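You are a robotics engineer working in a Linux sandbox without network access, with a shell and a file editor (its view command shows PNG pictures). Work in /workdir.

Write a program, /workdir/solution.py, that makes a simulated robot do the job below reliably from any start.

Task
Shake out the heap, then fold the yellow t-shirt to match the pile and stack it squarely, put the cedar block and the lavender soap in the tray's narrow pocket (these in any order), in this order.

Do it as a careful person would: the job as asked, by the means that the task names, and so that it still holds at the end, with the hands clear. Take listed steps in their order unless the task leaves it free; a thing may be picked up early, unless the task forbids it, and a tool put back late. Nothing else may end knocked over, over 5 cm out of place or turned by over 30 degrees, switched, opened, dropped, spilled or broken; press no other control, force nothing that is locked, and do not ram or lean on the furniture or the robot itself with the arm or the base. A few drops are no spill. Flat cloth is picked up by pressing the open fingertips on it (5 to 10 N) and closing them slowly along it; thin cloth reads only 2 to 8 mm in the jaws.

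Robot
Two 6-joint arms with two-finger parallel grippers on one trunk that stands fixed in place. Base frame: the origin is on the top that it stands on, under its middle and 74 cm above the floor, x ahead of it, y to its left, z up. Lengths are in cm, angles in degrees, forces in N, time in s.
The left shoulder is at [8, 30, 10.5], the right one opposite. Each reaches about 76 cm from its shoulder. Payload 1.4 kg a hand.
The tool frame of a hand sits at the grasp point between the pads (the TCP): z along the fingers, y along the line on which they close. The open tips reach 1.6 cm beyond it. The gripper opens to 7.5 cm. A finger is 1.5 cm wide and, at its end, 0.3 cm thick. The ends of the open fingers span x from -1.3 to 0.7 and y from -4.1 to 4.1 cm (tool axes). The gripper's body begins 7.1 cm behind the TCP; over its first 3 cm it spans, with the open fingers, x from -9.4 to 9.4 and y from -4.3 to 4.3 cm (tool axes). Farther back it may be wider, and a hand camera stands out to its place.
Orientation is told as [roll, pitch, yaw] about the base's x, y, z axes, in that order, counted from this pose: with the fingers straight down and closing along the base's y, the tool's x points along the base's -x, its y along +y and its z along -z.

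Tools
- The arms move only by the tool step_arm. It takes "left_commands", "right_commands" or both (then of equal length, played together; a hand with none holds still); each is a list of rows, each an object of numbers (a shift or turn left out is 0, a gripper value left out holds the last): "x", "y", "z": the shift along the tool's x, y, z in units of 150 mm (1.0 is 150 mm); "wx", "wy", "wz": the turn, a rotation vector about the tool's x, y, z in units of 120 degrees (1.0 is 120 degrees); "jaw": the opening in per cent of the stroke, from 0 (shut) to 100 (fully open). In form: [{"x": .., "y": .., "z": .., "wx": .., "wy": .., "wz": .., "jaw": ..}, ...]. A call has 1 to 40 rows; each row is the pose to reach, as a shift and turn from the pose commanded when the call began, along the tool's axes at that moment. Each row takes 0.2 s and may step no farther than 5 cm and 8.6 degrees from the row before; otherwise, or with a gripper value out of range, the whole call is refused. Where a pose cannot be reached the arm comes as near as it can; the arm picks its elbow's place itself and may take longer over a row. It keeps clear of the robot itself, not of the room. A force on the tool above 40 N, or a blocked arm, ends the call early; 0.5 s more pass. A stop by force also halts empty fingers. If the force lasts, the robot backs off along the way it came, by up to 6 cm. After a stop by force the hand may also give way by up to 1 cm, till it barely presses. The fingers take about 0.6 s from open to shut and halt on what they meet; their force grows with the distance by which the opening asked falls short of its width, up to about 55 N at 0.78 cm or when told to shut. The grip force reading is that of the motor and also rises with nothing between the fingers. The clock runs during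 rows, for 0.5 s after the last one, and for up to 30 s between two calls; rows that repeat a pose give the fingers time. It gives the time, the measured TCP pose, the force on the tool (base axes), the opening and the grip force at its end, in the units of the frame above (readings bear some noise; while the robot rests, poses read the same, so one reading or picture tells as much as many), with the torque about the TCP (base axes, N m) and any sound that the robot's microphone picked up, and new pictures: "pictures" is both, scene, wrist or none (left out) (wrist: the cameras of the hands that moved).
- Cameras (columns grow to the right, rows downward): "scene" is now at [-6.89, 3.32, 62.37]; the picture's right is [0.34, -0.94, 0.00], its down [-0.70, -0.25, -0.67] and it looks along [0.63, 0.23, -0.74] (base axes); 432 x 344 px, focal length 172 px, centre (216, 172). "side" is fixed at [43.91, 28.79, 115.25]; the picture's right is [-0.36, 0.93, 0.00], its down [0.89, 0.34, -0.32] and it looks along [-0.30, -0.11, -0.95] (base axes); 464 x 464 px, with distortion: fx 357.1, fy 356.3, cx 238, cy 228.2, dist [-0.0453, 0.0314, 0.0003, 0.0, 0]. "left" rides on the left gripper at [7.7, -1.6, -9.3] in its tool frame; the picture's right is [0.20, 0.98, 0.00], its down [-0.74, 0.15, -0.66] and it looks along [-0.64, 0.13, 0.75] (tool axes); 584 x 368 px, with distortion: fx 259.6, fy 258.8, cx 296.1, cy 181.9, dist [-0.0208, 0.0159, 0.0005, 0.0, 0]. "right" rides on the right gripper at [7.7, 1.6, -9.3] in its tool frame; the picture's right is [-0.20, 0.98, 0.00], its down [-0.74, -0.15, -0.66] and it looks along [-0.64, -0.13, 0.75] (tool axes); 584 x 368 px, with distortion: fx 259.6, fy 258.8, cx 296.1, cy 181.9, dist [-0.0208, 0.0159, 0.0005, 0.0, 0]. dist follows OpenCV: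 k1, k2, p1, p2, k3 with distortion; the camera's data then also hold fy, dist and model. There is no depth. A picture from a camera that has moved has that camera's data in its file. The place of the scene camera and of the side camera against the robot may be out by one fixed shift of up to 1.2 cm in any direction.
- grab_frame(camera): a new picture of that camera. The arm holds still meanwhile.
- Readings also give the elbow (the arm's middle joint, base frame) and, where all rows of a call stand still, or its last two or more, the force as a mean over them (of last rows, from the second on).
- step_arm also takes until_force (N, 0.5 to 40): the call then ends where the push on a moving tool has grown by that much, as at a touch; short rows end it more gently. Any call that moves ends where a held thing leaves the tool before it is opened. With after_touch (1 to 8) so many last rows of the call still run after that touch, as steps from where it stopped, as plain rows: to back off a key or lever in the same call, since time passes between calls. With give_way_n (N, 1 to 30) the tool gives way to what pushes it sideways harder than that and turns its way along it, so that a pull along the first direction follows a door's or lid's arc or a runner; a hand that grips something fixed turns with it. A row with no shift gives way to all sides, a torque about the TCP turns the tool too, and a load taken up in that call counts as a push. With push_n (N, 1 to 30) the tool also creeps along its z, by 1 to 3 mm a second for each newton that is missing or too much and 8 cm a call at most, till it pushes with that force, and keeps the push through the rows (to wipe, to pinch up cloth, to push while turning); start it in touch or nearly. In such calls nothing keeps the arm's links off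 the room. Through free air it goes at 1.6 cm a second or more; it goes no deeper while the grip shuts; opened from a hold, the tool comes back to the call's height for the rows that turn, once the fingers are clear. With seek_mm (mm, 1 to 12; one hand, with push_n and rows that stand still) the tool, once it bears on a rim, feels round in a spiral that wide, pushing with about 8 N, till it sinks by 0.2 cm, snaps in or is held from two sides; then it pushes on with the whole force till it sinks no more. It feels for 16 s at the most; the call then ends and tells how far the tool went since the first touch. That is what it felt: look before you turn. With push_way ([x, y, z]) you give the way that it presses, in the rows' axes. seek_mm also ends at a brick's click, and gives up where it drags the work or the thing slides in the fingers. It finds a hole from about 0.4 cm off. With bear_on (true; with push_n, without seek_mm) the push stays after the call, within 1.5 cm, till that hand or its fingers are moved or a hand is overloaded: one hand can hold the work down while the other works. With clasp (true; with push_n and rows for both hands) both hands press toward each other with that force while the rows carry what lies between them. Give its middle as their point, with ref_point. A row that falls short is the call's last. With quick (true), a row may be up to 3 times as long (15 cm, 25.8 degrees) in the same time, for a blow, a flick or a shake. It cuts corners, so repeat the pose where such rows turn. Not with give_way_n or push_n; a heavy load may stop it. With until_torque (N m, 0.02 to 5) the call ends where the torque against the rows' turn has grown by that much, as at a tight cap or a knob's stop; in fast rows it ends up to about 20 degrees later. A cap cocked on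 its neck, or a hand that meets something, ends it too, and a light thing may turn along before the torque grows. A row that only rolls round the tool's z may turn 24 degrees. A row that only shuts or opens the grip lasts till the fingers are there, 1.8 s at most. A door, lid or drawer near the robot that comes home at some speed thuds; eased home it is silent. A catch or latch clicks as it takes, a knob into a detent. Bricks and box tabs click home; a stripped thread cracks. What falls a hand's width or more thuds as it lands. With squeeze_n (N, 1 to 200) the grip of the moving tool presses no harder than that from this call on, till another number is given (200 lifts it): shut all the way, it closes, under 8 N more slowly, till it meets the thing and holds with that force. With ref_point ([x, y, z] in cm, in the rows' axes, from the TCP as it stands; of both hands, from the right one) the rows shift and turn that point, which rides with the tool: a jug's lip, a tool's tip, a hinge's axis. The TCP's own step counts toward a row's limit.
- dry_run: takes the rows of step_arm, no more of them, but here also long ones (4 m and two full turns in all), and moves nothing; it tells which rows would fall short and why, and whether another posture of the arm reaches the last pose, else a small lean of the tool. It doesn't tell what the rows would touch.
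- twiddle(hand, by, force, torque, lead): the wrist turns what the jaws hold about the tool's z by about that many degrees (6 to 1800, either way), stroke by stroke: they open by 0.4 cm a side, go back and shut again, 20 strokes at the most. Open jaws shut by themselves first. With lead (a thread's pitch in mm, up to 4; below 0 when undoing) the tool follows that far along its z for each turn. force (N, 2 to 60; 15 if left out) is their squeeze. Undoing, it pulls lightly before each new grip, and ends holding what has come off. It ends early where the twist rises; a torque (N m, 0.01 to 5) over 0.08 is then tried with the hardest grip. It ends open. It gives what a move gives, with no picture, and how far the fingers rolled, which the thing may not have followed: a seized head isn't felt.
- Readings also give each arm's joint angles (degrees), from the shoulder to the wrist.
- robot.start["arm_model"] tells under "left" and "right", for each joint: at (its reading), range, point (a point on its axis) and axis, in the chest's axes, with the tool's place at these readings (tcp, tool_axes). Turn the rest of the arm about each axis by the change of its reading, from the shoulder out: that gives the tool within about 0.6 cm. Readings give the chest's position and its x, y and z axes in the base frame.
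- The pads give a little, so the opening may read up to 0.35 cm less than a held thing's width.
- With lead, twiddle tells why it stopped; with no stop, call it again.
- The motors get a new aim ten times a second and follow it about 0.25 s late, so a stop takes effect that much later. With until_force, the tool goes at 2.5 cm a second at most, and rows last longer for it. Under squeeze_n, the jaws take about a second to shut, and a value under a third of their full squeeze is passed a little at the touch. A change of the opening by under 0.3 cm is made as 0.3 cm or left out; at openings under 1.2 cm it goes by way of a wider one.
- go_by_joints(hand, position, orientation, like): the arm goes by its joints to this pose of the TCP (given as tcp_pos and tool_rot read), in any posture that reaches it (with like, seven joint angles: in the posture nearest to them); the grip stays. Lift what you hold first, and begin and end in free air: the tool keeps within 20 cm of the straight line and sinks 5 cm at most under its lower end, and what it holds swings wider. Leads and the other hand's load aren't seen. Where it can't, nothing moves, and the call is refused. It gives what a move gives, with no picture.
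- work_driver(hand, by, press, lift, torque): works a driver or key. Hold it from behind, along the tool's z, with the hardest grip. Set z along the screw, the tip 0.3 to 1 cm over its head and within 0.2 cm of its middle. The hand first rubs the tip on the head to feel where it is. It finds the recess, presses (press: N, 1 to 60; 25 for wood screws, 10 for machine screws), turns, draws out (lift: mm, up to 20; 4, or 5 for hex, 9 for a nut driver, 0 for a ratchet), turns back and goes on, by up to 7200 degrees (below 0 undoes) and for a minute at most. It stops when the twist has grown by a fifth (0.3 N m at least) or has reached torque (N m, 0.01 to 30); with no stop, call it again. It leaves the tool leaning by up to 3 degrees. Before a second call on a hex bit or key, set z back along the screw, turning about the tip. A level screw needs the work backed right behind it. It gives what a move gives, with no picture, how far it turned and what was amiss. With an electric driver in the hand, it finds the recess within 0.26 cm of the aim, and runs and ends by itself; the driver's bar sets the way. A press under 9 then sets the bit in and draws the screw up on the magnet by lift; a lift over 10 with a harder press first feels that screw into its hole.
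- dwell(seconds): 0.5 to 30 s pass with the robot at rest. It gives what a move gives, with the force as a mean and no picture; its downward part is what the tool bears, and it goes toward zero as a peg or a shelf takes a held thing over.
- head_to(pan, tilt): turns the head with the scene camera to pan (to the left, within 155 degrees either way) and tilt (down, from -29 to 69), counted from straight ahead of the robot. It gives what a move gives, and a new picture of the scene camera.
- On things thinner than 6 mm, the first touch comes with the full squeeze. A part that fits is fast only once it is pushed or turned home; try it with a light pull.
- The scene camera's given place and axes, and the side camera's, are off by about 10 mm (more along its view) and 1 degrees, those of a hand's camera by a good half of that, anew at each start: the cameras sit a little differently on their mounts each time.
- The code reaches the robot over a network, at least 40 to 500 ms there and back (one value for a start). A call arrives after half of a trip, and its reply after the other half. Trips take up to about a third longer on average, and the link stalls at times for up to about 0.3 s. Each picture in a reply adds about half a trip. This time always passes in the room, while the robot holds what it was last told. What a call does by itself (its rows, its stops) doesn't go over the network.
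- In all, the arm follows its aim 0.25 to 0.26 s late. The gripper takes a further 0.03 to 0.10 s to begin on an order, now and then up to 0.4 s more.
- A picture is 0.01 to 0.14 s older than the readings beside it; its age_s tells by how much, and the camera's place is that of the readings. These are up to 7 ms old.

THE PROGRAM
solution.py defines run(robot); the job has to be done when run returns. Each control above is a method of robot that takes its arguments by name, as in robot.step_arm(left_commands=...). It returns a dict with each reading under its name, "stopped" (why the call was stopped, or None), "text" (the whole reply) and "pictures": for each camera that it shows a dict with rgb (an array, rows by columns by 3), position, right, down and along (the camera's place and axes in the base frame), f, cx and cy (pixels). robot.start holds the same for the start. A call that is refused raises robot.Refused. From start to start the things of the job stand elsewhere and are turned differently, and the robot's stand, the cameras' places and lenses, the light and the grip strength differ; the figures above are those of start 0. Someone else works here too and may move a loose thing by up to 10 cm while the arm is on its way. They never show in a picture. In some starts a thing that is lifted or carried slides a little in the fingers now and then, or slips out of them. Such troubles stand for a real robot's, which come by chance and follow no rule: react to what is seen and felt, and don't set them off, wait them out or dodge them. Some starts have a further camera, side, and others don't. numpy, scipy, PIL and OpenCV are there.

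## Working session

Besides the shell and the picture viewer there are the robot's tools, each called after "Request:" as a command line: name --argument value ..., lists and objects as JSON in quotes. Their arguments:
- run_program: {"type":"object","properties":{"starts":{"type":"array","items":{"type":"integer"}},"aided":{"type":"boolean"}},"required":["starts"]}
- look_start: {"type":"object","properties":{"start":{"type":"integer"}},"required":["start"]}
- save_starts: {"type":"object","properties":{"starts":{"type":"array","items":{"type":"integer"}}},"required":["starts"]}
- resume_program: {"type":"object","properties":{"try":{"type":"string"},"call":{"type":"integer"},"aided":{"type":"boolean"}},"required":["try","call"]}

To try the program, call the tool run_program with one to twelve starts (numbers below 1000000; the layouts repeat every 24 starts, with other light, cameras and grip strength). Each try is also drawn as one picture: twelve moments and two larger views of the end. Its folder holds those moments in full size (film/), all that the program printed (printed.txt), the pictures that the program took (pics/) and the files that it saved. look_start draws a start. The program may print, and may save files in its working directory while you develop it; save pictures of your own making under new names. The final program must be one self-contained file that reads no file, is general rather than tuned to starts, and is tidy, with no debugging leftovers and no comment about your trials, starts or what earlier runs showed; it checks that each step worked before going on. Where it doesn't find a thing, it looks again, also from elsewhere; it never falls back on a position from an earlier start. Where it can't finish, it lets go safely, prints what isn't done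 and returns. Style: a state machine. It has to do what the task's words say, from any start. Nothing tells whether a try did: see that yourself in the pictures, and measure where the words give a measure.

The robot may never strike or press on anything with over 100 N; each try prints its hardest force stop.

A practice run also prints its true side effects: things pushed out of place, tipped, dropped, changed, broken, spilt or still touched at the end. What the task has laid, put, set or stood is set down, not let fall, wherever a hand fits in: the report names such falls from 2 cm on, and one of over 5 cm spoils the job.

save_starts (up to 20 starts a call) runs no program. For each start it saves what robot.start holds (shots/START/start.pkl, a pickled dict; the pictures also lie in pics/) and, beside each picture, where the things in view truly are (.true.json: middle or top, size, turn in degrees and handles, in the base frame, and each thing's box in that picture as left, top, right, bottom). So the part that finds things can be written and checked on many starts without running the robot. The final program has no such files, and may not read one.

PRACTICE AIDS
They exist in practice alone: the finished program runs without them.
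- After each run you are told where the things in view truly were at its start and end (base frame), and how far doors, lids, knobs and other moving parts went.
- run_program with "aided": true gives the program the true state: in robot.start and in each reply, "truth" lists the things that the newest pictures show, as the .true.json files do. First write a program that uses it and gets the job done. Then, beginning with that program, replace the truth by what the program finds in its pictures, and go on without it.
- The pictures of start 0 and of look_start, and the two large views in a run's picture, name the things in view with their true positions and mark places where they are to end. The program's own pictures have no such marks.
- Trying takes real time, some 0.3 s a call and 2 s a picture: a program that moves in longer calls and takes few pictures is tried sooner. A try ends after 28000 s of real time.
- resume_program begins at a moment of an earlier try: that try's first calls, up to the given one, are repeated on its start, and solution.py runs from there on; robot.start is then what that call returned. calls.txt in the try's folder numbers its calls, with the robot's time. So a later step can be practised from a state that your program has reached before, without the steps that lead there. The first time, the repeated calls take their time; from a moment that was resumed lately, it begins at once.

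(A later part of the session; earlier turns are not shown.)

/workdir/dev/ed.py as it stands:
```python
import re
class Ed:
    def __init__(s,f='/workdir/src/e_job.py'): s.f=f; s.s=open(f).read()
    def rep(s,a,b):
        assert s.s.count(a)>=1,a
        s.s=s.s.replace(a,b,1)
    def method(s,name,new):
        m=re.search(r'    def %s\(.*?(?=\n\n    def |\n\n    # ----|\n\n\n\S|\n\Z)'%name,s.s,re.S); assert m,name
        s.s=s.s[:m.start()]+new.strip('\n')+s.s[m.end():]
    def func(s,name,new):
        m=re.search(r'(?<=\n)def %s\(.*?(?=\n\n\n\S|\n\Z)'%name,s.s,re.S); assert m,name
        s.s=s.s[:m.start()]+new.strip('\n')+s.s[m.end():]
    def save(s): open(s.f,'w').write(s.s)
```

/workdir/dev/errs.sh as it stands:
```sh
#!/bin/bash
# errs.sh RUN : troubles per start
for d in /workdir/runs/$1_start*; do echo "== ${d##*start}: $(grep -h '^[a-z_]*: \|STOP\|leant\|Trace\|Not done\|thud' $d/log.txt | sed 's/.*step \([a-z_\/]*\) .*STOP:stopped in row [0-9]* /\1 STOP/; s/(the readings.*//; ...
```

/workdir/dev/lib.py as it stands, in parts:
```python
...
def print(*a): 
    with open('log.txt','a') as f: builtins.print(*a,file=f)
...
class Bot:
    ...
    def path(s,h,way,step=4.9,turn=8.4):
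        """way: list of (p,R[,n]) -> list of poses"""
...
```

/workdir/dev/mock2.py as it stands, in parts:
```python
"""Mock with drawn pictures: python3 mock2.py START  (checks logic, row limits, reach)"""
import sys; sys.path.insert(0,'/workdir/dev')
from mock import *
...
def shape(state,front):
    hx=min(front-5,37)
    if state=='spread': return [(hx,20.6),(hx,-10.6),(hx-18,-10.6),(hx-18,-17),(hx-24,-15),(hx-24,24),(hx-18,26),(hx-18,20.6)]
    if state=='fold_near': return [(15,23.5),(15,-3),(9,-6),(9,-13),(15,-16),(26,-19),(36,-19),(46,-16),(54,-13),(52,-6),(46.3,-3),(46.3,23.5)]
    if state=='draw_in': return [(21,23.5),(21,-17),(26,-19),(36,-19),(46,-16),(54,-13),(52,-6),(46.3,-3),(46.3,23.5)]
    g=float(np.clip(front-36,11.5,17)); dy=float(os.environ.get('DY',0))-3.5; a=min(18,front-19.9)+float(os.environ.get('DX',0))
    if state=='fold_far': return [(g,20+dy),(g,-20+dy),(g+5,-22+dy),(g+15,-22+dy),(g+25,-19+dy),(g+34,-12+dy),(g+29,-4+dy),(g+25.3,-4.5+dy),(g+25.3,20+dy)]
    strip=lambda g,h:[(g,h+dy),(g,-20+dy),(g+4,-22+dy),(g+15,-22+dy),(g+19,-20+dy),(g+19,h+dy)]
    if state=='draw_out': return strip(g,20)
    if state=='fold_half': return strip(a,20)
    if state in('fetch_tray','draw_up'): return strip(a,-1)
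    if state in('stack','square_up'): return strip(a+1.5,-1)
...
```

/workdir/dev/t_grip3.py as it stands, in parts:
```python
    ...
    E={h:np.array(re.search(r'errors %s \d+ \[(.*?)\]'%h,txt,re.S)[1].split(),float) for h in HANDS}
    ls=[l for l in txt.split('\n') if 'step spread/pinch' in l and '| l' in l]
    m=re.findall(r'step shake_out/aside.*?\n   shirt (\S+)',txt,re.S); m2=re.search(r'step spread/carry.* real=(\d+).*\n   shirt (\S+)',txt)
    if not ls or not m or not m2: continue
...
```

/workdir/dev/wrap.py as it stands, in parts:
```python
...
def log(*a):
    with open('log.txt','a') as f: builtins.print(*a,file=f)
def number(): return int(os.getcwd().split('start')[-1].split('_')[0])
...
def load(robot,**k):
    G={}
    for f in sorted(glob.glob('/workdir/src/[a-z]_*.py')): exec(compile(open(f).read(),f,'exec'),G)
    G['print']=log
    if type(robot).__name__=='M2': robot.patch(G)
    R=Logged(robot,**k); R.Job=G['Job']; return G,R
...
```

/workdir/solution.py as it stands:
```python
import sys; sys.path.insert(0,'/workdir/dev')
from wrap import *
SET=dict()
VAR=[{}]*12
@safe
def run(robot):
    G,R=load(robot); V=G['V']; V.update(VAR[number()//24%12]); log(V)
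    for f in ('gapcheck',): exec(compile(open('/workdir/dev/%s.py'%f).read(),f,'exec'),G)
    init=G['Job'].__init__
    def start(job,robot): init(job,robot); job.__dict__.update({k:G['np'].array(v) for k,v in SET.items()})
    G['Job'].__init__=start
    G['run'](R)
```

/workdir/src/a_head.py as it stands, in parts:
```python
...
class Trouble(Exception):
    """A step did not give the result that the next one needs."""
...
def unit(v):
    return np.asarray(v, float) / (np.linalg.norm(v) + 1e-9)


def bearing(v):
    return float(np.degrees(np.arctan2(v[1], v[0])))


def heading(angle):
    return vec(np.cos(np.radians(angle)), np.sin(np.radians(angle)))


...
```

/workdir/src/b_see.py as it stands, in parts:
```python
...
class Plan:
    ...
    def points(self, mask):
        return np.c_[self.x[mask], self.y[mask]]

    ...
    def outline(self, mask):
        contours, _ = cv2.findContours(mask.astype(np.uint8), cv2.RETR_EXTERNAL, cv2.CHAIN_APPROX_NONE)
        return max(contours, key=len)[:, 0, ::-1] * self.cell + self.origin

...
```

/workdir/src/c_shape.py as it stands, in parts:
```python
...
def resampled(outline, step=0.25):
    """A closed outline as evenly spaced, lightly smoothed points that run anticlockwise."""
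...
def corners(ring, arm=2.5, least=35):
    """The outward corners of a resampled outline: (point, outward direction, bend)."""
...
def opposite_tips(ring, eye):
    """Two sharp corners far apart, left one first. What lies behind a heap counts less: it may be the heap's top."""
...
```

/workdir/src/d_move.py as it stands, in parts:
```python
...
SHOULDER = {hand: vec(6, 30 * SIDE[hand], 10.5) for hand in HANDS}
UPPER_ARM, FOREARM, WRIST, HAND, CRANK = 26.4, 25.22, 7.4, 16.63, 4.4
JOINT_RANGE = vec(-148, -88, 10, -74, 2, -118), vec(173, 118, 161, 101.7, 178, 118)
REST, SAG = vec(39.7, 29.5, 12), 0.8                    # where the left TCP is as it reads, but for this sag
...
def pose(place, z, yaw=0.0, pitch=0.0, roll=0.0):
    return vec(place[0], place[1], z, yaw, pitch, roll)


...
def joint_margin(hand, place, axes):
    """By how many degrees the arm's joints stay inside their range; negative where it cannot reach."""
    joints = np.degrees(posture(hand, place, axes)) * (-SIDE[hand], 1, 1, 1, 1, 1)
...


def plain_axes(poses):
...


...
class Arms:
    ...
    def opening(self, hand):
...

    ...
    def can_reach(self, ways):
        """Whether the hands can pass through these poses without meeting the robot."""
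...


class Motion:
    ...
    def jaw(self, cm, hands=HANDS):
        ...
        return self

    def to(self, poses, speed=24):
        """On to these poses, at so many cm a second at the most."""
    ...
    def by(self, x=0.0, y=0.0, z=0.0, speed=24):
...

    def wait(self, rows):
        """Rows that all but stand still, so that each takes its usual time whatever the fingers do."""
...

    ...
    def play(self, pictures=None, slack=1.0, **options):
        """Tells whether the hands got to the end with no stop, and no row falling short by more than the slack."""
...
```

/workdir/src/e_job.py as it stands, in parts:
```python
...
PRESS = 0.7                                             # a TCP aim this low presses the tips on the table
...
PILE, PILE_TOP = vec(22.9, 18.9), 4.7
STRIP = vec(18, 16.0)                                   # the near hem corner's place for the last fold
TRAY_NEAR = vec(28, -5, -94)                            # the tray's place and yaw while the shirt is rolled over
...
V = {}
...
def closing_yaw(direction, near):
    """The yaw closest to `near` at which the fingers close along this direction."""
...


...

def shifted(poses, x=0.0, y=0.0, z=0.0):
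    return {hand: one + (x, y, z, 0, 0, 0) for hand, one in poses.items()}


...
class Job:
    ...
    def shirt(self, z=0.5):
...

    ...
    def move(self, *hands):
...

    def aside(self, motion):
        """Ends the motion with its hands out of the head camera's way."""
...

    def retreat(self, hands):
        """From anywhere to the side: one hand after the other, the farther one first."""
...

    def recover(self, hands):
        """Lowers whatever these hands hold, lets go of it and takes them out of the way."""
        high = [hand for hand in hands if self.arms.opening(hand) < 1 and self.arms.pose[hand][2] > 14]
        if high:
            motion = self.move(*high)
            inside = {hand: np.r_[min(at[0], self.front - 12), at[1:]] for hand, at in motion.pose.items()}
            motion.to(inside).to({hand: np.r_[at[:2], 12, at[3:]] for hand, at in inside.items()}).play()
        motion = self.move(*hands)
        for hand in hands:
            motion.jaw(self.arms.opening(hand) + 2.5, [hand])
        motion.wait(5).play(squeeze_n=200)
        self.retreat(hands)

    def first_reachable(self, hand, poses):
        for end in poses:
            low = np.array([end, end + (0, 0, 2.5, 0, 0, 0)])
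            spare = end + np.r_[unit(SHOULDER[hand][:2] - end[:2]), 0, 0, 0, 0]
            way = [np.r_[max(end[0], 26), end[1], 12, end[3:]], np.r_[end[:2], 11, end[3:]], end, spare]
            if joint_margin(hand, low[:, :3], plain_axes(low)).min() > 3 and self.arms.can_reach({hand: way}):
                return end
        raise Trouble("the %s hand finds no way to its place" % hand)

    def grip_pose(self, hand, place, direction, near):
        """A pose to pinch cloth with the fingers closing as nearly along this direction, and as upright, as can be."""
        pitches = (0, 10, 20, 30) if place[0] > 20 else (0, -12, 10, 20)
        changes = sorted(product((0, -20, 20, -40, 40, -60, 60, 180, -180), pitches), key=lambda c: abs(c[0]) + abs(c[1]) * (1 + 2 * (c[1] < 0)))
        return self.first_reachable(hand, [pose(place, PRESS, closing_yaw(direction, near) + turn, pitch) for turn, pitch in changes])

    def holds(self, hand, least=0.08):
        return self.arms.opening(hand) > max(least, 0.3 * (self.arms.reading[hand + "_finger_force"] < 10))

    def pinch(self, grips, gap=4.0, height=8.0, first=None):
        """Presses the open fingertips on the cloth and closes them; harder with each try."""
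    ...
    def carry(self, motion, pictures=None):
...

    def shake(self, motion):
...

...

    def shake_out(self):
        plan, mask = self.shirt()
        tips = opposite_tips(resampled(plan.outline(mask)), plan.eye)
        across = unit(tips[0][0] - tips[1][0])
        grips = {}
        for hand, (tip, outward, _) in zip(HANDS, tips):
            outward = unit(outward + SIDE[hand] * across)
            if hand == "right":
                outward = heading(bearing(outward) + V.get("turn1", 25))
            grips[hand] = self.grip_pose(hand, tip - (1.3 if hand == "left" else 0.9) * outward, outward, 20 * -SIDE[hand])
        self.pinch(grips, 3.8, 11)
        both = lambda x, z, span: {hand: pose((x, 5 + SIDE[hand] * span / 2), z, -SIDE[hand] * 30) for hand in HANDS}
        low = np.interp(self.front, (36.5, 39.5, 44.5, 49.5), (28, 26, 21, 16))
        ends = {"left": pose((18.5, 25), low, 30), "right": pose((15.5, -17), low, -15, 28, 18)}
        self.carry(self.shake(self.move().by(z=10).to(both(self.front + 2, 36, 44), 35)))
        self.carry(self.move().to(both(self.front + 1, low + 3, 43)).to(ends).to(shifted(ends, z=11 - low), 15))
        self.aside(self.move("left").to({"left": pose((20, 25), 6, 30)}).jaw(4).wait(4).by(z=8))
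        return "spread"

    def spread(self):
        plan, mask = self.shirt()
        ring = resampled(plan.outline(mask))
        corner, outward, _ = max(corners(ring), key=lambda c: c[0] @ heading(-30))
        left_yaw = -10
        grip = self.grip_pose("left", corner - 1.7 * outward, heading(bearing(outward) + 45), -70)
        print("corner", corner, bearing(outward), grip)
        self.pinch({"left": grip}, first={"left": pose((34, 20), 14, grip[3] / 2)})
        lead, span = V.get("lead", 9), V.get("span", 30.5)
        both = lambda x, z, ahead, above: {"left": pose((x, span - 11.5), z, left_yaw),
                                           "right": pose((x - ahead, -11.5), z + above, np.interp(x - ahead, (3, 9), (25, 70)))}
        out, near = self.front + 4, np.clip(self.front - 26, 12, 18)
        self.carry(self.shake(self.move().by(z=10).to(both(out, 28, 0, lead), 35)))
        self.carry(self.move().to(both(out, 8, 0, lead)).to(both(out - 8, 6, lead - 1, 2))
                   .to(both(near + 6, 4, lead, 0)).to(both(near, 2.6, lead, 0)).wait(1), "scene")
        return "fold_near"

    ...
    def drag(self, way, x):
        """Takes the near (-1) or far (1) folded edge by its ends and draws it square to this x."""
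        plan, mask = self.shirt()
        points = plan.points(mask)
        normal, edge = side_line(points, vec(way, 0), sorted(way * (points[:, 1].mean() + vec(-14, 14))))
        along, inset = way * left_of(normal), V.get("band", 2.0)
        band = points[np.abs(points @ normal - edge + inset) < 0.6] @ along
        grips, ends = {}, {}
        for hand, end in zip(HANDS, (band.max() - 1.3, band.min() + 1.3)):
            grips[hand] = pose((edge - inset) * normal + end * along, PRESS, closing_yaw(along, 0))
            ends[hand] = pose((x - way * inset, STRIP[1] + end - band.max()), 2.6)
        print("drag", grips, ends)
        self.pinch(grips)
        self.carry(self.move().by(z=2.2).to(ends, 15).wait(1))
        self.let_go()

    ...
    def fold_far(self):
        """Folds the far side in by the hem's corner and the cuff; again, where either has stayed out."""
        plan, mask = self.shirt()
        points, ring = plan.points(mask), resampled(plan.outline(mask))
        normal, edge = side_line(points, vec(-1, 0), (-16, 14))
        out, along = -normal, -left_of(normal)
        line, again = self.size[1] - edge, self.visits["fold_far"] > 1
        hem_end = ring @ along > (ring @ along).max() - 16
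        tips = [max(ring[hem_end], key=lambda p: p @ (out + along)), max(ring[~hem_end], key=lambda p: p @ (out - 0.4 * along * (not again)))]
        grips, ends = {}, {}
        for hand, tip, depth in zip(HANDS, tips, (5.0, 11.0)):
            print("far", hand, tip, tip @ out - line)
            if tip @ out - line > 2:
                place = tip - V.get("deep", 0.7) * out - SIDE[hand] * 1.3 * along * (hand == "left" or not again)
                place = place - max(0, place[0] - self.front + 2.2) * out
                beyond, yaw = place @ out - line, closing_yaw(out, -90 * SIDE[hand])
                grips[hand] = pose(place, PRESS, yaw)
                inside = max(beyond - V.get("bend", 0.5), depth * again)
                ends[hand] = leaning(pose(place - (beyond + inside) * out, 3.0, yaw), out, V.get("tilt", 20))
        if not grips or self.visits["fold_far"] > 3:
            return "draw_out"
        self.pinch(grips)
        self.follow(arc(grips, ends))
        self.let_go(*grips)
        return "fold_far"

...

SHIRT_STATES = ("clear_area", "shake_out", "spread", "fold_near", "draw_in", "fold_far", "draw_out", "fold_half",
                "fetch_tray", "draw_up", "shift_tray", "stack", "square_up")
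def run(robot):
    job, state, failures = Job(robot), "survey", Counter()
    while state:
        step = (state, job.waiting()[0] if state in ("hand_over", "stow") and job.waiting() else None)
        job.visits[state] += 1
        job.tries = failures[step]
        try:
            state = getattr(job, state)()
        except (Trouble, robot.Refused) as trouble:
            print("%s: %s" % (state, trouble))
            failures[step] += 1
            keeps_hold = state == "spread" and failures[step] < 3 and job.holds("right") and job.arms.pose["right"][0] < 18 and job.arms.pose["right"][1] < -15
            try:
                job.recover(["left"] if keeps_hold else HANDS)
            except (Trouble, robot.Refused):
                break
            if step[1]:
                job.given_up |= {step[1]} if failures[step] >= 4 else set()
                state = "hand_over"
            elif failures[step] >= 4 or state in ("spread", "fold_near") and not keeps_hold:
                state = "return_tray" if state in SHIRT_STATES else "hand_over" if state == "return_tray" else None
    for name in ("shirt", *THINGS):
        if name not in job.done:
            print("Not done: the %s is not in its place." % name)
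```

```bash
cd /workdir/dev; cat > /tmp/e1.py <<'EOF'
import sys; sys.path.insert(0,'/workdir/dev')
from ed import Ed
d=Ed('/workdir/src/d_move.py'); d.rep("vec(-148, -88, 10, -74","vec(-148, -88, 19, -74"); d.save()
e=Ed()
e.method('recover','''
    def recover(self, hands):
        """Lowers whatever these hands hold over the table, lets go of it and takes them out of the way."""
        aloft = [hand for hand in hands if self.arms.opening(hand) < 1
                 and (self.arms.pose[hand][2] > 14 or self.arms.pose[hand][0] > self.front)]
        if aloft:
            motion = self.move(*aloft)
            inside = {hand: pose((min(x, 24), y), max(z, 12), yaw) for hand, (x, y, z, yaw, _, _) in motion.pose.items()}
            motion.to(inside).to({hand: pose(at, 8, at[3]) for hand, at in inside.items()}).play(slack=8)
        motion = self.move(*hands)
        for hand in hands:
            motion.jaw(self.arms.opening(hand) + 2.5, [hand])
        motion.wait(5).play(squeeze_n=200)
        self.retreat(hands)
''')
e.method('first_reachable','''
    def first_reachable(self, hand, poses, spare=0.0):
        """The first of these poses that the hand can come down to, even if it lay so much nearer."""
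        for end in poses:
            low = np.array([end, end + (0, 0, 2.5, 0, 0, 0)])
            way = [np.r_[max(end[0], 26), end[1], 12, end[3:]], np.r_[end[:2], 11, end[3:]], end,
                   end + np.r_[unit(SHOULDER[hand][:2] - end[:2]), 0, 0, 0, 0], end - (spare, 0, 0, 0, 0, 0)]
            if joint_margin(hand, low[:, :3], plain_axes(low)).min() > 3 and self.arms.can_reach({hand: way}):
                return end
        raise Trouble("the %s hand finds no way to its place" % hand)
''')
e.method('grip_pose','''
    def grip_pose(self, hand, place, direction, near):
        """A pose to pinch the cloth's edge, with the fingers closing as nearly from this direction as can be."""
        pitches = (0, 10, 20, 30) if place[0] > 20 else (0, -12, 10, 20)
        changes = sorted(product((0, -20, 20, -40, 40, -60, 60), pitches), key=lambda c: abs(c[0]) + abs(c[1]) * (1 + 2 * (c[1] < 0)))
        return self.first_reachable(hand, [dipped(pose(place, PRESS, closing_yaw(direction, near) + turn, pitch), direction)
                                           for turn, pitch in changes], 1.5)
''')
e.rep('''def shifted(''','''def dipped(grip, outward):
    """The grip with its outer finger a little the lower, so that it gathers the cloth's undermost layer too."""
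    return grip - (0, 0, 0, 0, 0, V.get("dip", 6) * np.sign(heading(grip[3] + 90) @ outward))


def shifted(''')
e.method('shake_out','''
    def shake_out(self):
        """Lifts the heap by the tips of both sleeves, shakes it and draws it onto the table, face up."""
        plan, mask = self.shirt()
        (left, left_out, _), (right, right_out, _) = opposite_tips(resampled(plan.outline(mask)), plan.eye)
        across = unit(left - right)
        left_out, right_out = unit(left_out + across), heading(bearing(right_out - across) + 25)
        place = right - (V.get("inset", 0.9) + 0.3 * self.tries) * right_out
        self.pinch({"right": self.grip_pose("right", place, right_out, 20)}, V.get("gap", 3.8), 11)
        self.carry(self.move("right").by(*-6 * across, z=3))
        self.pinch({"left": self.grip_pose("left", left - 1.3 * left_out, left_out, -20)}, 3.8, 11)
        both = lambda x, z, span: {hand: pose((x, 5 + SIDE[hand] * span / 2), z, -SIDE[hand] * 30) for hand in HANDS}
        low = np.interp(self.front, (37, 47, 52), (23, 18.5, 16))
        ends = {"left": pose((18.5, 25), low, 30), "right": pose((15.5, -17), low, -15, 28, 18)}
        self.carry(self.shake(self.move().by(z=10).to(both(self.front + 2, 36, 44), 35)), V.get("snap"))
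        self.carry(self.move().to(both(self.front + 1, low + 3, 43)).to(ends).to(shifted(ends, z=11 - low), 15))
        self.aside(self.move("left").to({"left": pose((20, 25), 6, 30)}).jaw(4).wait(4).by(z=8))
        return "take_hem"
''')
e.method('spread','''
    def take_hem(self):
        """The left hand takes the hem's corner on the side whose sleeve the right hand still holds."""
        plan, mask = self.shirt()
        corner, outward, _ = max(corners(resampled(plan.outline(mask))), key=lambda c: c[0] @ heading(-30))
        grip = self.grip_pose("left", corner - 1.7 * outward, heading(bearing(outward) + 45), -70)
        print("corner", corner, bearing(outward), grip)
        self.pinch({"left": grip}, first={"left": pose((34, 20), 14, grip[3] / 2)})
        return "spread"

    def spread(self):
        """Hangs the shirt from that side and draws it onto the table, face down with its collar to the right."""
        yaw = V.get("yaw2", 70) if self.visits["spread"] > 2 else 70
        both = lambda x, z, ahead, above: {"left": pose((x, 19), z, -10),
                                           "right": pose((x - ahead, -11.5), z + above, np.interp(x - ahead, (3, 9, 25, 40), (25, 70, 70, yaw)))}
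        out, near = self.front + 4, np.clip(self.front - 26, 12, 18)
        self.carry(self.shake(self.move().by(z=10).to(both(out, 28, 0, SLEEVE), 35)), V.get("snap"))
        self.carry(self.move().to(both(out, 8, 0, SLEEVE)).to(both(out - 8, 6, SLEEVE - 1, 2))
                   .to(both(near + 6, 4, SLEEVE, 0)).to(both(near, 2.6, SLEEVE, 0)).wait(1), "scene")
        plan, mask = self.shirt()
        x, y = plan.points(mask).T
        print("spread", near, y[x > near + 18].min(), x.max(), x[y > 5].max())
        if (y[x > near + 18].min() > -17.5 or x.max() < min(near + 32, self.front - 2)) and self.visits["spread"] < 3:
            return "spread"
        return "fold_near"
''')
e.rep('V.get("lead", 9)','SLEEVE')
e.rep('STRIP = vec','SLEEVE = 9.0                                            # how far a sleeve reaches beyond the shirt\'s side\nSTRIP = vec')
e.rep('''        if not grips or self.visits["fold_far"] > 3:''','''                if again:
                    break
        if not grips or self.visits["fold_far"] > 4:''')
e.rep('''grips[hand] = pose(place, PRESS, yaw)
''','''grips[hand] = dipped(pose(place, PRESS, yaw), out)
''')
e.rep('''            grips[hand] = pose((edge - inset) * normal + end * along, PRESS, closing_yaw(along, 0))''','''            grips[hand] = dipped(pose((edge - inset) * normal + end * along, PRESS, closing_yaw(along, 0)), SIDE[hand] * along)''')
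e.rep('"shake_out", "spread",','"shake_out", "take_hem", "spread",')
e.rep('keeps_hold = state == "spread"','keeps_hold = state == "take_hem"')
e.rep('state in ("spread", "fold_near")','state in ("take_hem", "spread", "fold_near")')
e.save()
EOF
python3 /tmp/e1.py
cat > stub_main.py <<'EOF'
import sys; sys.path.insert(0,'/workdir/dev')
from wrap import *
SET=dict()
A=dict(inset=0.4,gap=3.2,stop='draw_out',yaw2=10,snap='scene'); B=dict(inset=1.5,gap=3.8,stop='fold_near',yaw2=10,snap='scene')
VAR=[A,B]*6
@safe
def run(robot):
    G,R=load(robot); V=G['V']; V.update(VAR[number()//24%12]); log(V)
    for f in ('gapcheck',): exec(compile(open('/workdir/dev/%s.py'%f).read(),f,'exec'),G)
    init=G['Job'].__init__
    def start(job,robot): init(job,robot); job.__dict__.update({k:G['np'].array(v) for k,v in SET.items()})
    G['Job'].__init__=start
    if V.get('stop'): setattr(G['Job'],V['stop'],lambda job:None)
    G['run'](R)
EOF
sed -i "s/    if state=='spread': return/    if state=='take_hem': return/; s/    if state=='fold_near': return/    if state=='spread': return [(x,y-5) for x,y in shape('fold_near',front)]\n    if state=='fold_near': return/" mock2.py
cd ..; rm -f out/rec/*; for a in "2 36.9" "19 36.7" "1 52" "6 41.9"; do set -- $a; FRONT=$2 REC=/workdir/out/rec/r$1.pkl python3 dev/mock2.py $((288+$1)) /workdir/dev/stub_main.py; grep -v '^\[' /tmp/mock_start$((288+$1))/log.txt | grep -v "shirt\|errors\|take\|far \|drag" | cut -c1-150 | head -20; done
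```

```text
mock time 110.1
{'inset': 0.4, 'gap': 3.2, 'stop': 'draw_out', 'yaw2': 10, 'snap': 'scene'}
   gap 44.4 row 10 own -0.9 row 8 of 16
   gap 44.4 row 0 own -0.4 row 1 of 9
corner [ 31.82512615 -10.26876284] -42.28087818201335 [ 30.56737152  -9.12506126   0.7        -87.28087818  10.
  -6.        ]
spread 12.0 -24.235429049314554 38.25 38.25
       -6.        ]), 'right': array([ 23.08315318, -16.68649625,   0.7       ,   0.14728247,
         0.        ,   6.        ])} {'left': array([13.5, 14.7,  2.6,  0. ,  0. ,  0. ]), 'right': array([ 13.5       , -24.44986202,   2.6       ,  
         0.        ,   0.        ])}
   gap 23.6 row 5 own -1.3 row 5 of 7
   gap 23.5 row 7 own -1.3 row 1 of 13
Not done: the block is not in its place.
Not done: the soap is not in its place.
mock time 110.1
{'inset': 0.4, 'gap': 3.2, 'stop': 'draw_out', 'yaw2': 10, 'snap': 'scene'}
   gap 44.4 row 10 own -0.9 row 8 of 16
   gap 44.4 row 0 own -0.4 row 1 of 9
corner [ 31.82948881 -10.26440017] -42.19160539689891 [ 30.56995371  -9.1226597    0.7        -87.1916054   10.
  -6.        ]
spread 12.0 -24.235429049314554 38.0 38.0
       -6.        ]), 'right': array([ 23.08313779, -16.68649629,   0.7       ,   0.14728247,
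         0.        ,   6.        ])} {'left': array([13.5, 14.7,  2.6,  0. ,  0. ,  0. ]), 'right': array([ 13.5       , -24.44986202,   2.6       ,  
         0.        ,   0.        ])}
   gap 23.6 row 5 own -1.3 row 5 of 7
   gap 23.5 row 7 own -1.3 row 1 of 13
Not done: the block is not in its place.
Not done: the soap is not in its place.
mock time 112.3
{'inset': 0.4, 'gap': 3.2, 'stop': 'draw_out', 'yaw2': 10, 'snap': 'scene'}
   gap 44.4 row 10 own -0.9 row 8 of 16
   gap 44.4 row 0 own -0.4 row 1 of 9
corner [ 36.86101464 -10.48280912] -43.854268935981764 [ 35.63513729  -9.30500408   0.7        -88.85426894  20.
  -6.        ]
spread 18.0 -23.985429049314554 53.25 46.5
       -6.        ]), 'right': array([ 23.10458658, -16.68666076,   0.7       ,   0.17940397,
         0.        ,   6.        ])} {'left': array([18. , 14.7,  2.6,  0. ,  0. ,  0. ]), 'right': array([ 18.        , -24.44979529,   2.6       ,  
         0.        ,   0.        ])}
   gap 25.0 row 4 own -1.6 row 4 of 6
   gap 25.0 row 7 own -1.6 row 1 of 13
Not done: the block is not in its place.
Not done: the soap is not in its place.
mock time 110.5
{'inset': 0.4, 'gap': 3.2, 'stop': 'draw_out', 'yaw2': 10, 'snap': 'scene'}
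   gap 44.4 row 10 own -0.9 row 8 of 16
   gap 44.4 row 0 own -0.4 row 1 of 9
corner [ 36.77161624 -10.57203506] -45.89488864691748 [ 35.58845558  -9.3513259    0.7        -90.89488865  20.
  -6.        ]
spread 15.899999999999999 -24.235429049314554 43.25 43.25
       -6.        ]), 'right': array([ 23.11437399, -16.6867695 ,   0.7       ,   0.20034713,
         0.        ,   6.        ])} {'left': array([13.5, 14.7,  2.6,  0. ,  0. ,  0. ]), 'right': array([ 13.5       , -24.44974472,   2.6       ,  
         0.        ,   0.        ])}
   gap 23.6 row 5 own -1.3 row 5 of 7
   gap 23.5 row 7 own -1.3 row 1 of 13
Not done: the block is not in its place.
Not done: the soap is not in its place.
```

```bash
cd /workdir; cp dev/stub_main.py solution.py
```

```text
(no output)
```

Request:
run_program --starts '[291,301,290,307,294,310,311,289,315,325,326,316]' --aided true

```text
start 291: the program ran to its end; ended at 327 s after 181 calls; force stops 0; side effects: none; picture: runs/040_start291/film.png
truly, at the start (base frame, cm): yellow t-shirt middle [37.3, 10.1, 3.2], its own corners (two of the hem, then the upper outer ends) [[45.1, 11.1, 0.1], [38.0, 9.7, 0.1], [31.6, 19.5, 0.1], [43.3, 2.8, 0.1]], the middle of its top edge [28.7, 11.7, 0.5], 20% lying open; cedar block middle [38.6, -17.5, 1.0], turned 89.0 degrees; tray's narrow pocket top [13.2, 63.1, 0.4], turned 92.0 degrees; lavender soap middle [28.6, -15.5, 1.0], turned 103.0 degrees; folded t-shirt middle [30.7, 64.0, 3.6], turned 93.0 degrees; folded t-shirt middle [29.7, 63.7, 1.5], turned 91.0 degrees; drawer tray middle [27.4, 63.6, 1.3], turned 92.0 degrees
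truly, at the end (base frame, cm): yellow t-shirt middle [27.7, 37.4, 2.1], its own corners (two of the hem, then the upper outer ends) [[17.5, 36.1, 0.2], [22.3, 33.0, 0.2], [30.1, 27.2, 0.1], [12.9, 43.7, 0.9]], the middle of its top edge [35.1, 34.8, 0.1], 25% lying open; cedar block middle [12.6, 66.9, 1.5], turned 92.0 degrees; tray's narrow pocket top [13.2, 63.1, 0.4], turned 92.0 degrees; lavender soap middle [12.9, 59.2, 1.5], turned -88.0 degrees

start 301: the program ran to its end; ended at 157 s after 64 calls; force stops 0; side effects: none; picture: runs/040_start301/film.png
truly, at the start (base frame, cm): yellow t-shirt middle [30.5, -0.4, 3.2], its own corners (two of the hem, then the upper outer ends) [[37.9, 2.6, 0.1], [31.3, -0.5, 0.1], [22.6, 7.4, 0.1], [38.2, -5.9, 0.1]], the middle of its top edge [21.9, -1.0, 0.5], 21% lying open; cedar block middle [37.9, -25.5, 1.0], turned 116.0 degrees; tray's narrow pocket top [16.3, 53.0, 0.4], turned 90.0 degrees; lavender soap middle [28.1, -23.2, 1.0], turned 97.0 degrees; folded t-shirt middle [33.9, 53.2, 3.6], turned 91.0 degrees; folded t-shirt middle [33.1, 53.1, 1.5], turned 89.0 degrees; drawer tray middle [30.5, 53.0, 1.3], turned 90.0 degrees
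truly, at the end (base frame, cm): yellow t-shirt middle [25.2, -5.1, 0.8], its own corners (two of the hem, then the upper outer ends) [[22.4, 12.0, 0.6], [30.8, 19.1, 1.8], [22.0, -14.4, 2.5], [30.2, -17.6, 1.2]], the middle of its top edge [27.4, -24.2, 0.4], 51% lying open; cedar block middle [38.1, -34.8, 1.0], turned 179.0 degrees; tray's narrow pocket top [16.3, 53.0, 0.4], turned 90.0 degrees; lavender soap middle [24.6, -35.1, 1.0], turned -179.0 degrees; folded t-shirt middle [33.9, 53.2, 3.6], turned 91.0 degrees; drawer tray middle [30.5, 53.0, 1.3], turned 90.0 degrees; folded t-shirt middle [33.1, 53.1, 1.5], turned 89.0 degrees

start 290: the program ran to its end; ended at 196 s after 93 calls; force stops 0; side effects: none; picture: runs/040_start290/film.png
truly, at the start (base frame, cm): yellow t-shirt middle [13.9, 5.1, 3.2], its own corners (two of the hem, then the upper outer ends) [[21.8, 5.5, 0.1], [14.6, 4.7, 0.1], [9.0, 15.0, 0.1], [19.3, -2.7, 0.1]], the middle of its top edge [5.5, 7.4, 0.5], 20% lying open; cedar block middle [23.2, -14.5, 1.0], turned 89.0 degrees; tray's narrow pocket top [1.3, 63.0, 0.4], turned 90.0 degrees; lavender soap middle [13.6, -18.6, 1.0], turned 63.0 degrees; folded t-shirt middle [18.9, 63.2, 3.6], turned 91.0 degrees; folded t-shirt middle [18.1, 63.1, 1.5], turned 89.0 degrees; drawer tray middle [15.5, 63.0, 1.3], turned 90.0 degrees
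truly, at the end (base frame, cm): yellow t-shirt middle [21.0, -6.4, 0.9], its own corners (two of the hem, then the upper outer ends) [[17.3, 16.3, 0.8], [26.3, 13.5, 0.8], [21.2, -19.0, 3.2], [24.4, -16.0, 1.2]], the middle of its top edge [19.6, -26.0, 0.2], 51% lying open; cedar block middle [32.4, -32.8, 1.0], turned 2.0 degrees; tray's narrow pocket top [1.3, 63.0, 0.4], turned 90.0 degrees; lavender soap middle [24.4, -32.8, 1.0], turned 89.0 degrees; folded t-shirt middle [18.9, 63.2, 3.6], turned 91.0 degrees; folded t-shirt middle [18.1, 63.1, 1.5], turned 89.0 degrees; drawer tray middle [15.5, 63.0, 1.3], turned 90.0 degrees

start 307: the program ran to its end; ended at 164 s after 77 calls; force stops 0; side effects: none; picture: runs/040_start307/film.png
truly, at the start (base frame, cm): yellow t-shirt middle [18.6, 9.1, 3.2], its own corners (two of the hem, then the upper outer ends) [[26.3, 11.1, 0.1], [19.3, 8.9, 0.1], [11.8, 17.8, 0.1], [25.5, 2.7, 0.1]], the middle of its top edge [9.9, 9.7, 0.5], 21% lying open; cedar block middle [22.8, -15.7, 1.0], turned 73.0 degrees; tray's narrow pocket top [1.3, 63.0, 0.4], turned 90.0 degrees; lavender soap middle [14.6, -17.6, 1.0], turned 84.0 degrees; folded t-shirt middle [18.9, 63.2, 3.6], turned 91.0 degrees; folded t-shirt middle [18.1, 63.1, 1.5], turned 89.0 degrees; drawer tray middle [15.5, 63.0, 1.3], turned 90.0 degrees
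truly, at the end (base frame, cm): yellow t-shirt middle [20.8, -3.8, 0.9], its own corners (two of the hem, then the upper outer ends) [[19.3, 15.1, 0.5], [23.8, 17.8, 1.7], [30.7, -6.4, 0.2], [24.0, -16.9, 1.8]], the middle of its top edge [19.3, -23.3, 0.2], 49% lying open; cedar block middle [32.1, -32.7, 1.0], turned 1.0 degrees; tray's narrow pocket top [1.3, 63.0, 0.4], turned 90.0 degrees; lavender soap middle [24.8, -32.6, 1.0], turned 90.0 degrees; folded t-shirt middle [18.9, 63.2, 3.6], turned 91.0 degrees; folded t-shirt middle [18.1, 63.1, 1.5], turned 89.0 degrees; drawer tray middle [15.5, 63.0, 1.3], turned 90.0 degrees

start 294: the program ran to its end; ended at 226 s after 138 calls; force stops 0; side effects: none; picture: runs/040_start294/film.png
truly, at the start (base frame, cm): yellow t-shirt middle [14.8, 3.4, 3.2], its own corners (two of the hem, then the upper outer ends) [[22.7, 3.4, 0.1], [15.4, 3.0, 0.1], [10.3, 13.5, 0.1], [19.9, -4.6, 0.1]], the middle of its top edge [6.5, 6.1, 0.5], 20% lying open; cedar block middle [26.1, -18.9, 1.0], turned 100.0 degrees; tray's narrow pocket top [8.4, 58.7, 0.4], turned 91.0 degrees; lavender soap middle [18.1, -24.0, 1.0], turned 90.0 degrees; folded t-shirt middle [26.0, 59.1, 3.6], turned 91.0 degrees; folded t-shirt middle [25.2, 58.9, 1.5], turned 90.0 degrees; drawer tray middle [22.6, 58.9, 1.3], turned 91.0 degrees
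truly, at the end (base frame, cm): yellow t-shirt middle [23.0, -0.2, 1.8], its own corners (two of the hem, then the upper outer ends) [[20.4, 9.5, 0.2], [18.0, 2.6, 0.2], [9.4, -4.6, 0.2], [40.6, -5.7, 1.1]], the middle of its top edge [18.8, -10.7, 0.9], 34% lying open; cedar block middle [7.4, 62.4, 1.5], turned -87.0 degrees; tray's narrow pocket top [8.4, 58.7, 0.4], turned 91.0 degrees; lavender soap middle [8.2, 54.7, 2.2], turned 84.0 degrees

start 310: the program ran to its end; ended at 168 s after 65 calls; force stops 0; side effects: none; picture: runs/040_start310/film.png
truly, at the start (base frame, cm): yellow t-shirt middle [29.7, 8.7, 3.2], its own corners (two of the hem, then the upper outer ends) [[37.5, 7.3, 0.1], [30.3, 8.2, 0.1], [27.1, 19.4, 0.1], [33.3, -0.1, 0.1]], the middle of its top edge [22.1, 12.8, 0.5], 20% lying open; cedar block middle [31.6, -18.8, 1.0], turned 108.0 degrees; tray's narrow pocket top [11.7, 64.2, 0.4], turned 88.0 degrees; lavender soap middle [23.7, -17.4, 1.0], turned 80.0 degrees; folded t-shirt middle [29.2, 63.7, 3.6], turned 88.0 degrees; folded t-shirt middle [28.5, 63.8, 1.5], turned 87.0 degrees; drawer tray middle [25.9, 63.6, 1.3], turned 88.0 degrees
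truly, at the end (base frame, cm): yellow t-shirt middle [20.8, -4.9, 0.7], its own corners (two of the hem, then the upper outer ends) [[20.3, 15.5, 0.6], [28.7, 18.5, 2.1], [15.7, -13.7, 2.1], [24.6, -19.2, 0.5]], the middle of its top edge [21.6, -24.4, 0.2], 52% lying open; cedar block middle [38.1, -32.5, 1.0], turned -180.0 degrees; tray's narrow pocket top [11.7, 64.2, 0.4], turned 88.0 degrees; lavender soap middle [24.4, -32.9, 1.0], turned 1.0 degrees; folded t-shirt middle [29.2, 63.7, 3.6], turned 88.0 degrees; folded t-shirt middle [28.5, 63.8, 1.5], turned 87.0 degrees; drawer tray middle [25.9, 63.6, 1.3], turned 88.0 degrees

start 311: the program ran to its end; ended at 158 s after 65 calls; force stops 0; side effects: none; picture: runs/040_start311/film.png
truly, at the start (base frame, cm): yellow t-shirt middle [20.8, 2.1, 3.2], its own corners (two of the hem, then the upper outer ends) [[28.2, -0.8, 0.1], [21.3, 1.5, 0.1], [20.5, 13.1, 0.1], [22.6, -7.2, 0.1]], the middle of its top edge [14.2, 7.7, 0.5], 21% lying open; cedar block middle [32.9, -22.5, 1.0], turned 86.0 degrees; tray's narrow pocket top [11.9, 58.0, 0.4], turned 91.0 degrees; lavender soap middle [23.5, -23.9, 1.0], turned 79.0 degrees; folded t-shirt middle [29.5, 58.6, 3.6], turned 92.0 degrees; folded t-shirt middle [28.6, 58.4, 1.5], turned 91.0 degrees; drawer tray middle [26.1, 58.3, 1.3], turned 91.0 degrees
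truly, at the end (base frame, cm): yellow t-shirt middle [21.0, -5.7, 0.7], its own corners (two of the hem, then the upper outer ends) [[18.6, 13.4, 0.6], [27.3, 18.7, 1.8], [18.8, -14.9, 2.6], [26.8, -19.7, 1.1]], the middle of its top edge [22.6, -24.6, 0.2], 52% lying open; cedar block middle [38.1, -34.8, 1.0], turned 0.0 degrees; tray's narrow pocket top [11.9, 58.0, 0.4], turned 91.0 degrees; lavender soap middle [24.8, -35.1, 1.0], turned 1.0 degrees; folded t-shirt middle [29.5, 58.6, 3.6], turned 92.0 degrees; drawer tray middle [26.1, 58.3, 1.3], turned 91.0 degrees; folded t-shirt middle [28.6, 58.4, 1.5], turned 91.0 degrees

start 289: the program ran to its end; ended at 283 s after 153 calls; force stops 0; side effects: none; picture: runs/040_start289/film.png
truly, at the start (base frame, cm): yellow t-shirt middle [36.9, 11.7, 3.2], its own corners (two of the hem, then the upper outer ends) [[44.7, 10.2, 0.1], [37.5, 11.2, 0.1], [34.5, 22.4, 0.1], [40.4, 2.9, 0.1]], the middle of its top edge [29.3, 15.9, 0.5], 20% lying open; cedar block middle [36.6, -17.8, 1.0], turned 92.0 degrees; tray's narrow pocket top [16.3, 63.0, 0.4], turned 90.0 degrees; lavender soap middle [26.5, -16.6, 1.0], turned 67.0 degrees; folded t-shirt middle [33.9, 63.2, 3.6], turned 91.0 degrees; folded t-shirt middle [33.1, 63.1, 1.5], turned 89.0 degrees; drawer tray middle [30.5, 63.0, 1.3], turned 90.0 degrees
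truly, at the end (base frame, cm): yellow t-shirt middle [40.6, -0.4, 2.2], its own corners (two of the hem, then the upper outer ends) [[45.9, 9.4, 0.2], [40.2, 5.6, 0.2], [31.0, 10.8, 0.2], [44.5, -18.2, 1.0]], the middle of its top edge [32.1, 0.1, 0.3], 31% lying open; cedar block middle [15.5, 66.7, 1.5], turned 93.0 degrees; tray's narrow pocket top [16.3, 63.0, 0.4], turned 90.0 degrees; lavender soap middle [15.8, 59.1, 2.2], turned 91.0 degrees

start 315: the program ran to its end; ended at 252 s after 152 calls; force stops 0; side effects: none; picture: runs/040_start315/film.png
truly, at the start (base frame, cm): yellow t-shirt middle [37.3, 10.1, 3.2], its own corners (two of the hem, then the upper outer ends) [[45.1, 11.1, 0.1], [38.0, 9.7, 0.1], [31.6, 19.5, 0.1], [43.3, 2.8, 0.1]], the middle of its top edge [28.7, 11.7, 0.5], 20% lying open; cedar block middle [38.6, -17.5, 1.0], turned 89.0 degrees; tray's narrow pocket top [13.2, 63.1, 0.4], turned 92.0 degrees; lavender soap middle [28.6, -15.5, 1.0], turned 103.0 degrees; folded t-shirt middle [30.7, 64.0, 3.6], turned 93.0 degrees; folded t-shirt middle [29.7, 63.7, 1.5], turned 91.0 degrees; drawer tray middle [27.4, 63.6, 1.3], turned 92.0 degrees
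truly, at the end (base frame, cm): yellow t-shirt middle [23.3, 2.6, 1.8], its own corners (two of the hem, then the upper outer ends) [[36.8, 7.5, 0.2], [29.2, 8.8, 0.2], [21.8, 15.8, 0.1], [19.7, -14.8, 0.1]], the middle of its top edge [16.3, 7.0, 0.4], 32% lying open; cedar block middle [12.2, 67.0, 1.5], turned 101.0 degrees; tray's narrow pocket top [13.2, 63.1, 0.4], turned 92.0 degrees; lavender soap middle [12.3, 59.3, 1.5], turned -89.0 degrees

start 325: the program ran to its end; ended at 236 s after 136 calls; force stops 0; side effects: none; picture: runs/040_start325/film.png
truly, at the start (base frame, cm): yellow t-shirt middle [30.5, -0.4, 3.2], its own corners (two of the hem, then the upper outer ends) [[37.9, 2.6, 0.1], [31.3, -0.5, 0.1], [22.6, 7.4, 0.1], [38.2, -5.9, 0.1]], the middle of its top edge [21.9, -1.0, 0.5], 21% lying open; cedar block middle [37.9, -25.5, 1.0], turned 116.0 degrees; tray's narrow pocket top [16.3, 53.0, 0.4], turned 90.0 degrees; lavender soap middle [28.1, -23.2, 1.0], turned 97.0 degrees; folded t-shirt middle [33.9, 53.2, 3.6], turned 91.0 degrees; folded t-shirt middle [33.1, 53.1, 1.5], turned 89.0 degrees; drawer tray middle [30.5, 53.0, 1.3], turned 90.0 degrees
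truly, at the end (base frame, cm): yellow t-shirt middle [37.1, 0.7, 1.8], its own corners (two of the hem, then the upper outer ends) [[45.6, 6.8, 0.1], [38.9, 5.8, 0.3], [34.6, 14.5, 0.2], [34.6, -17.3, 2.0]], the middle of its top edge [26.6, 3.2, 0.2], 36% lying open; cedar block middle [15.5, 57.1, 1.5], turned -92.0 degrees; tray's narrow pocket top [16.3, 53.0, 0.4], turned 90.0 degrees; lavender soap middle [15.3, 49.6, 1.5], turned -90.0 degrees

start 326: the program ran to its end; ended at 251 s after 237 calls; force stops 0; side effects: none; picture: runs/040_start326/film.png
truly, at the start (base frame, cm): yellow t-shirt middle [30.9, -0.4, 3.2], its own corners (two of the hem, then the upper outer ends) [[38.8, -1.1, 0.1], [31.5, -0.8, 0.1], [27.4, 10.1, 0.1], [35.2, -8.8, 0.1]], the middle of its top edge [22.9, 3.1, 0.5], 21% lying open; cedar block middle [36.5, -26.5, 1.0], turned 94.0 degrees; tray's narrow pocket top [12.5, 54.1, 0.4], turned 89.0 degrees; lavender soap middle [26.8, -27.1, 1.0], turned 84.0 degrees; folded t-shirt middle [30.1, 54.1, 3.6], turned 90.0 degrees; folded t-shirt middle [29.3, 54.0, 1.5], turned 88.0 degrees; drawer tray middle [26.7, 53.9, 1.3], turned 89.0 degrees
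truly, at the end (base frame, cm): yellow t-shirt middle [42.6, -16.3, 2.0], its own corners (two of the hem, then the upper outer ends) [[43.4, -5.5, 0.2], [40.9, -11.8, 0.2], [31.7, -7.4, 0.2], [51.2, -29.2, 0.5]], the middle of its top edge [33.6, -17.7, 0.4], 29% lying open; cedar block middle [11.7, 58.1, 1.5], turned 88.0 degrees; tray's narrow pocket top [12.5, 54.1, 0.4], turned 89.0 degrees; lavender soap middle [16.7, -30.9, 1.0], turned 0.0 degrees

start 316: the program ran to its end; ended at 239 s after 138 calls; force stops 0; side effects: none; picture: runs/040_start316/film.png
truly, at the start (base frame, cm): yellow t-shirt middle [24.5, 0.6, 3.2], its own corners (two of the hem, then the upper outer ends) [[31.5, 4.3, 0.1], [25.3, 0.6, 0.1], [15.9, 7.5, 0.1], [32.7, -4.1, 0.1]], the middle of its top edge [16.0, -0.8, 0.5], 21% lying open; cedar block middle [32.2, -18.3, 1.0], turned 82.0 degrees; tray's narrow pocket top [9.9, 58.2, 0.4], turned 90.0 degrees; lavender soap middle [24.0, -23.9, 1.0], turned 102.0 degrees; folded t-shirt middle [27.5, 58.3, 3.6], turned 90.0 degrees; folded t-shirt middle [26.7, 58.2, 1.5], turned 89.0 degrees; drawer tray middle [24.1, 58.1, 1.3], turned 90.0 degrees
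truly, at the end (base frame, cm): yellow t-shirt middle [26.2, 17.9, 1.6], its own corners (two of the hem, then the upper outer ends) [[29.1, 28.0, 0.2], [23.5, 23.3, 0.2], [11.0, 12.7, 0.1], [41.6, 10.4, 1.4]], the middle of its top edge [20.4, 6.3, 0.7], 38% lying open; cedar block middle [8.9, 62.4, 1.5], turned 90.0 degrees; tray's narrow pocket top [9.9, 58.2, 0.4], turned 90.0 degrees; lavender soap middle [9.0, 54.7, 1.5], turned -89.0 degrees
```

```bash
cd /workdir/dev; ./errs.sh 040; sed -i 's/step spread\/pinch/step take_hem\/pinch/' t_grip3.py; for d in ../runs/040_start*; do echo "${d##*start}: $(grep -h 'shake_out/pinch\|take_hem/pinch' $d/log.txt | grep -o 'o[0-9.]* g[0-9]*' | tr '\n' ' ') $(grep '^spread ' $d/log.txt | sed 's/\(\.[0-9]\)[0-9]*/\1/g' | tr '\n' ' ')"; done; S=3.6 N=8 X=4,60 Y=-28,28 python3 states.py 040 shake_out,spread 291 301 290 307 294 310 311 289 315 325 326 316
```

```text
== 289: clear_area/put/bring STOP(right hand): the held thing left the tool|clear_area: a thing slipped from the right hand|clear_area: the fingers missed the soap|shake_out/carry STOP(left hand): the held thing left the tool|shake_out: a hand fell short of its way|3 shake_out: the fingers caught no cloth|Not done: the shirt is not in its place.|
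== 290: clear_area: the fingers missed the soap|Not done: the shirt is not in its place.|Not done: the block is not in its place.|Not done: the soap is not in its place.|
== 291: 4 shake_out: the fingers caught no cloth|stow: the fingers missed the block|stow: the block did not go into the pocket|Not done: the shirt is not in its place.|
== 294: 4 shake_out: the fingers caught no cloth|Not done: the shirt is not in its place.|
== 301: Not done: the shirt is not in its place.|Not done: the block is not in its place.|Not done: the soap is not in its place.|
== 307: fold_far: the fingers caught no cloth|Not done: the shirt is not in its place.|Not done: the block is not in its place.|Not done: the soap is not in its place.|
== 310: Not done: the shirt is not in its place.|Not done: the block is not in its place.|Not done: the soap is not in its place.|
== 311: Not done: the shirt is not in its place.|Not done: the block is not in its place.|Not done: the soap is not in its place.|
== 315: 4 shake_out: the fingers caught no cloth|stow: the fingers missed the block|Not done: the shirt is not in its place.|
== 316: 4 shake_out: the fingers caught no cloth|Not done: the shirt is not in its place.|
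== 325: 4 shake_out: the fingers caught no cloth|Not done: the shirt is not in its place.|
== 326: 4 shake_out: the fingers caught no cloth|hand_over: the fingers missed the soap|hand_over/take STOP(right hand): the arm was blocked (arm near the robot's body)|3 hand_over: the fingers missed the soap|Not done: the shirt is not in its place.|Not done: the soap is not in its place.|
289: o0.23 g50 o0.1 g51 o0.26 g7 o0.23 g6 o0.23 g51 o0.0 g40 o0.26 g51 o0.0 g38  
290: o0.22 g55 o0.2 g55 o0.2 g55  spread 12.0 -20.9 38.2 38.2 
291: o0.2 g53 o0.0 g41 o0.28 g53 o0.0 g40 o0.24 g53 o0.0 g40 o0.18 g53 o0.0 g42  
294: o0.24 g56 o0.0 g42 o0.28 g56 o0.0 g42 o0.28 g55 o0.0 g42 o0.28 g13 o0.26 g12 o0.0 g42  
301: o0.23 g58 o0.16 g59 o0.31 g58  spread 18.0 -17.2 53.2 45.2 spread 18.0 -17.4 53.2 45.2 spread 18.0 -17.4 53.2 45.2 
307: o0.24 g52 o0.16 g52 o0.28 g52  spread 12.0 -17.7 38.2 38.2 
310: o0.19 g53 o0.16 g53 o0.29 g53  spread 18.0 -16.7 48.2 47.0 spread 18.0 -16.9 48.0 47.7 spread 18.0 -16.4 48.2 47.2 
311: o0.22 g57 o0.16 g58 o0.3 g58  spread 18.0 -17.1 48.2 45.2 spread 18.0 -16.9 48.2 45.5 spread 18.0 -16.6 48.2 45.5 
315: o0.29 g32 o0.0 g41 o0.23 g38 o0.0 g40 o0.34 g54 o0.0 g40 o0.34 g17 o0.33 g16 o0.0 g41  
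316: o0.38 g23 o0.38 g22 o0.0 g41 o0.44 g36 o0.0 g41 o0.32 g55 o0.0 g42 o0.48 g8 o0.28 g55 o0.0 g42  
325: o0.4 g58 o0.0 g44 o0.57 g9 o0.53 g6 o0.0 g44 o0.3 g58 o0.0 g44 o0.42 g58 o0.0 g43  
326: o0.36 g54 o0.0 g42 o0.32 g54 o0.0 g42 o0.39 g54 o0.0 g41 o0.54 g9 o0.34 g54 o0.0 g41  
```

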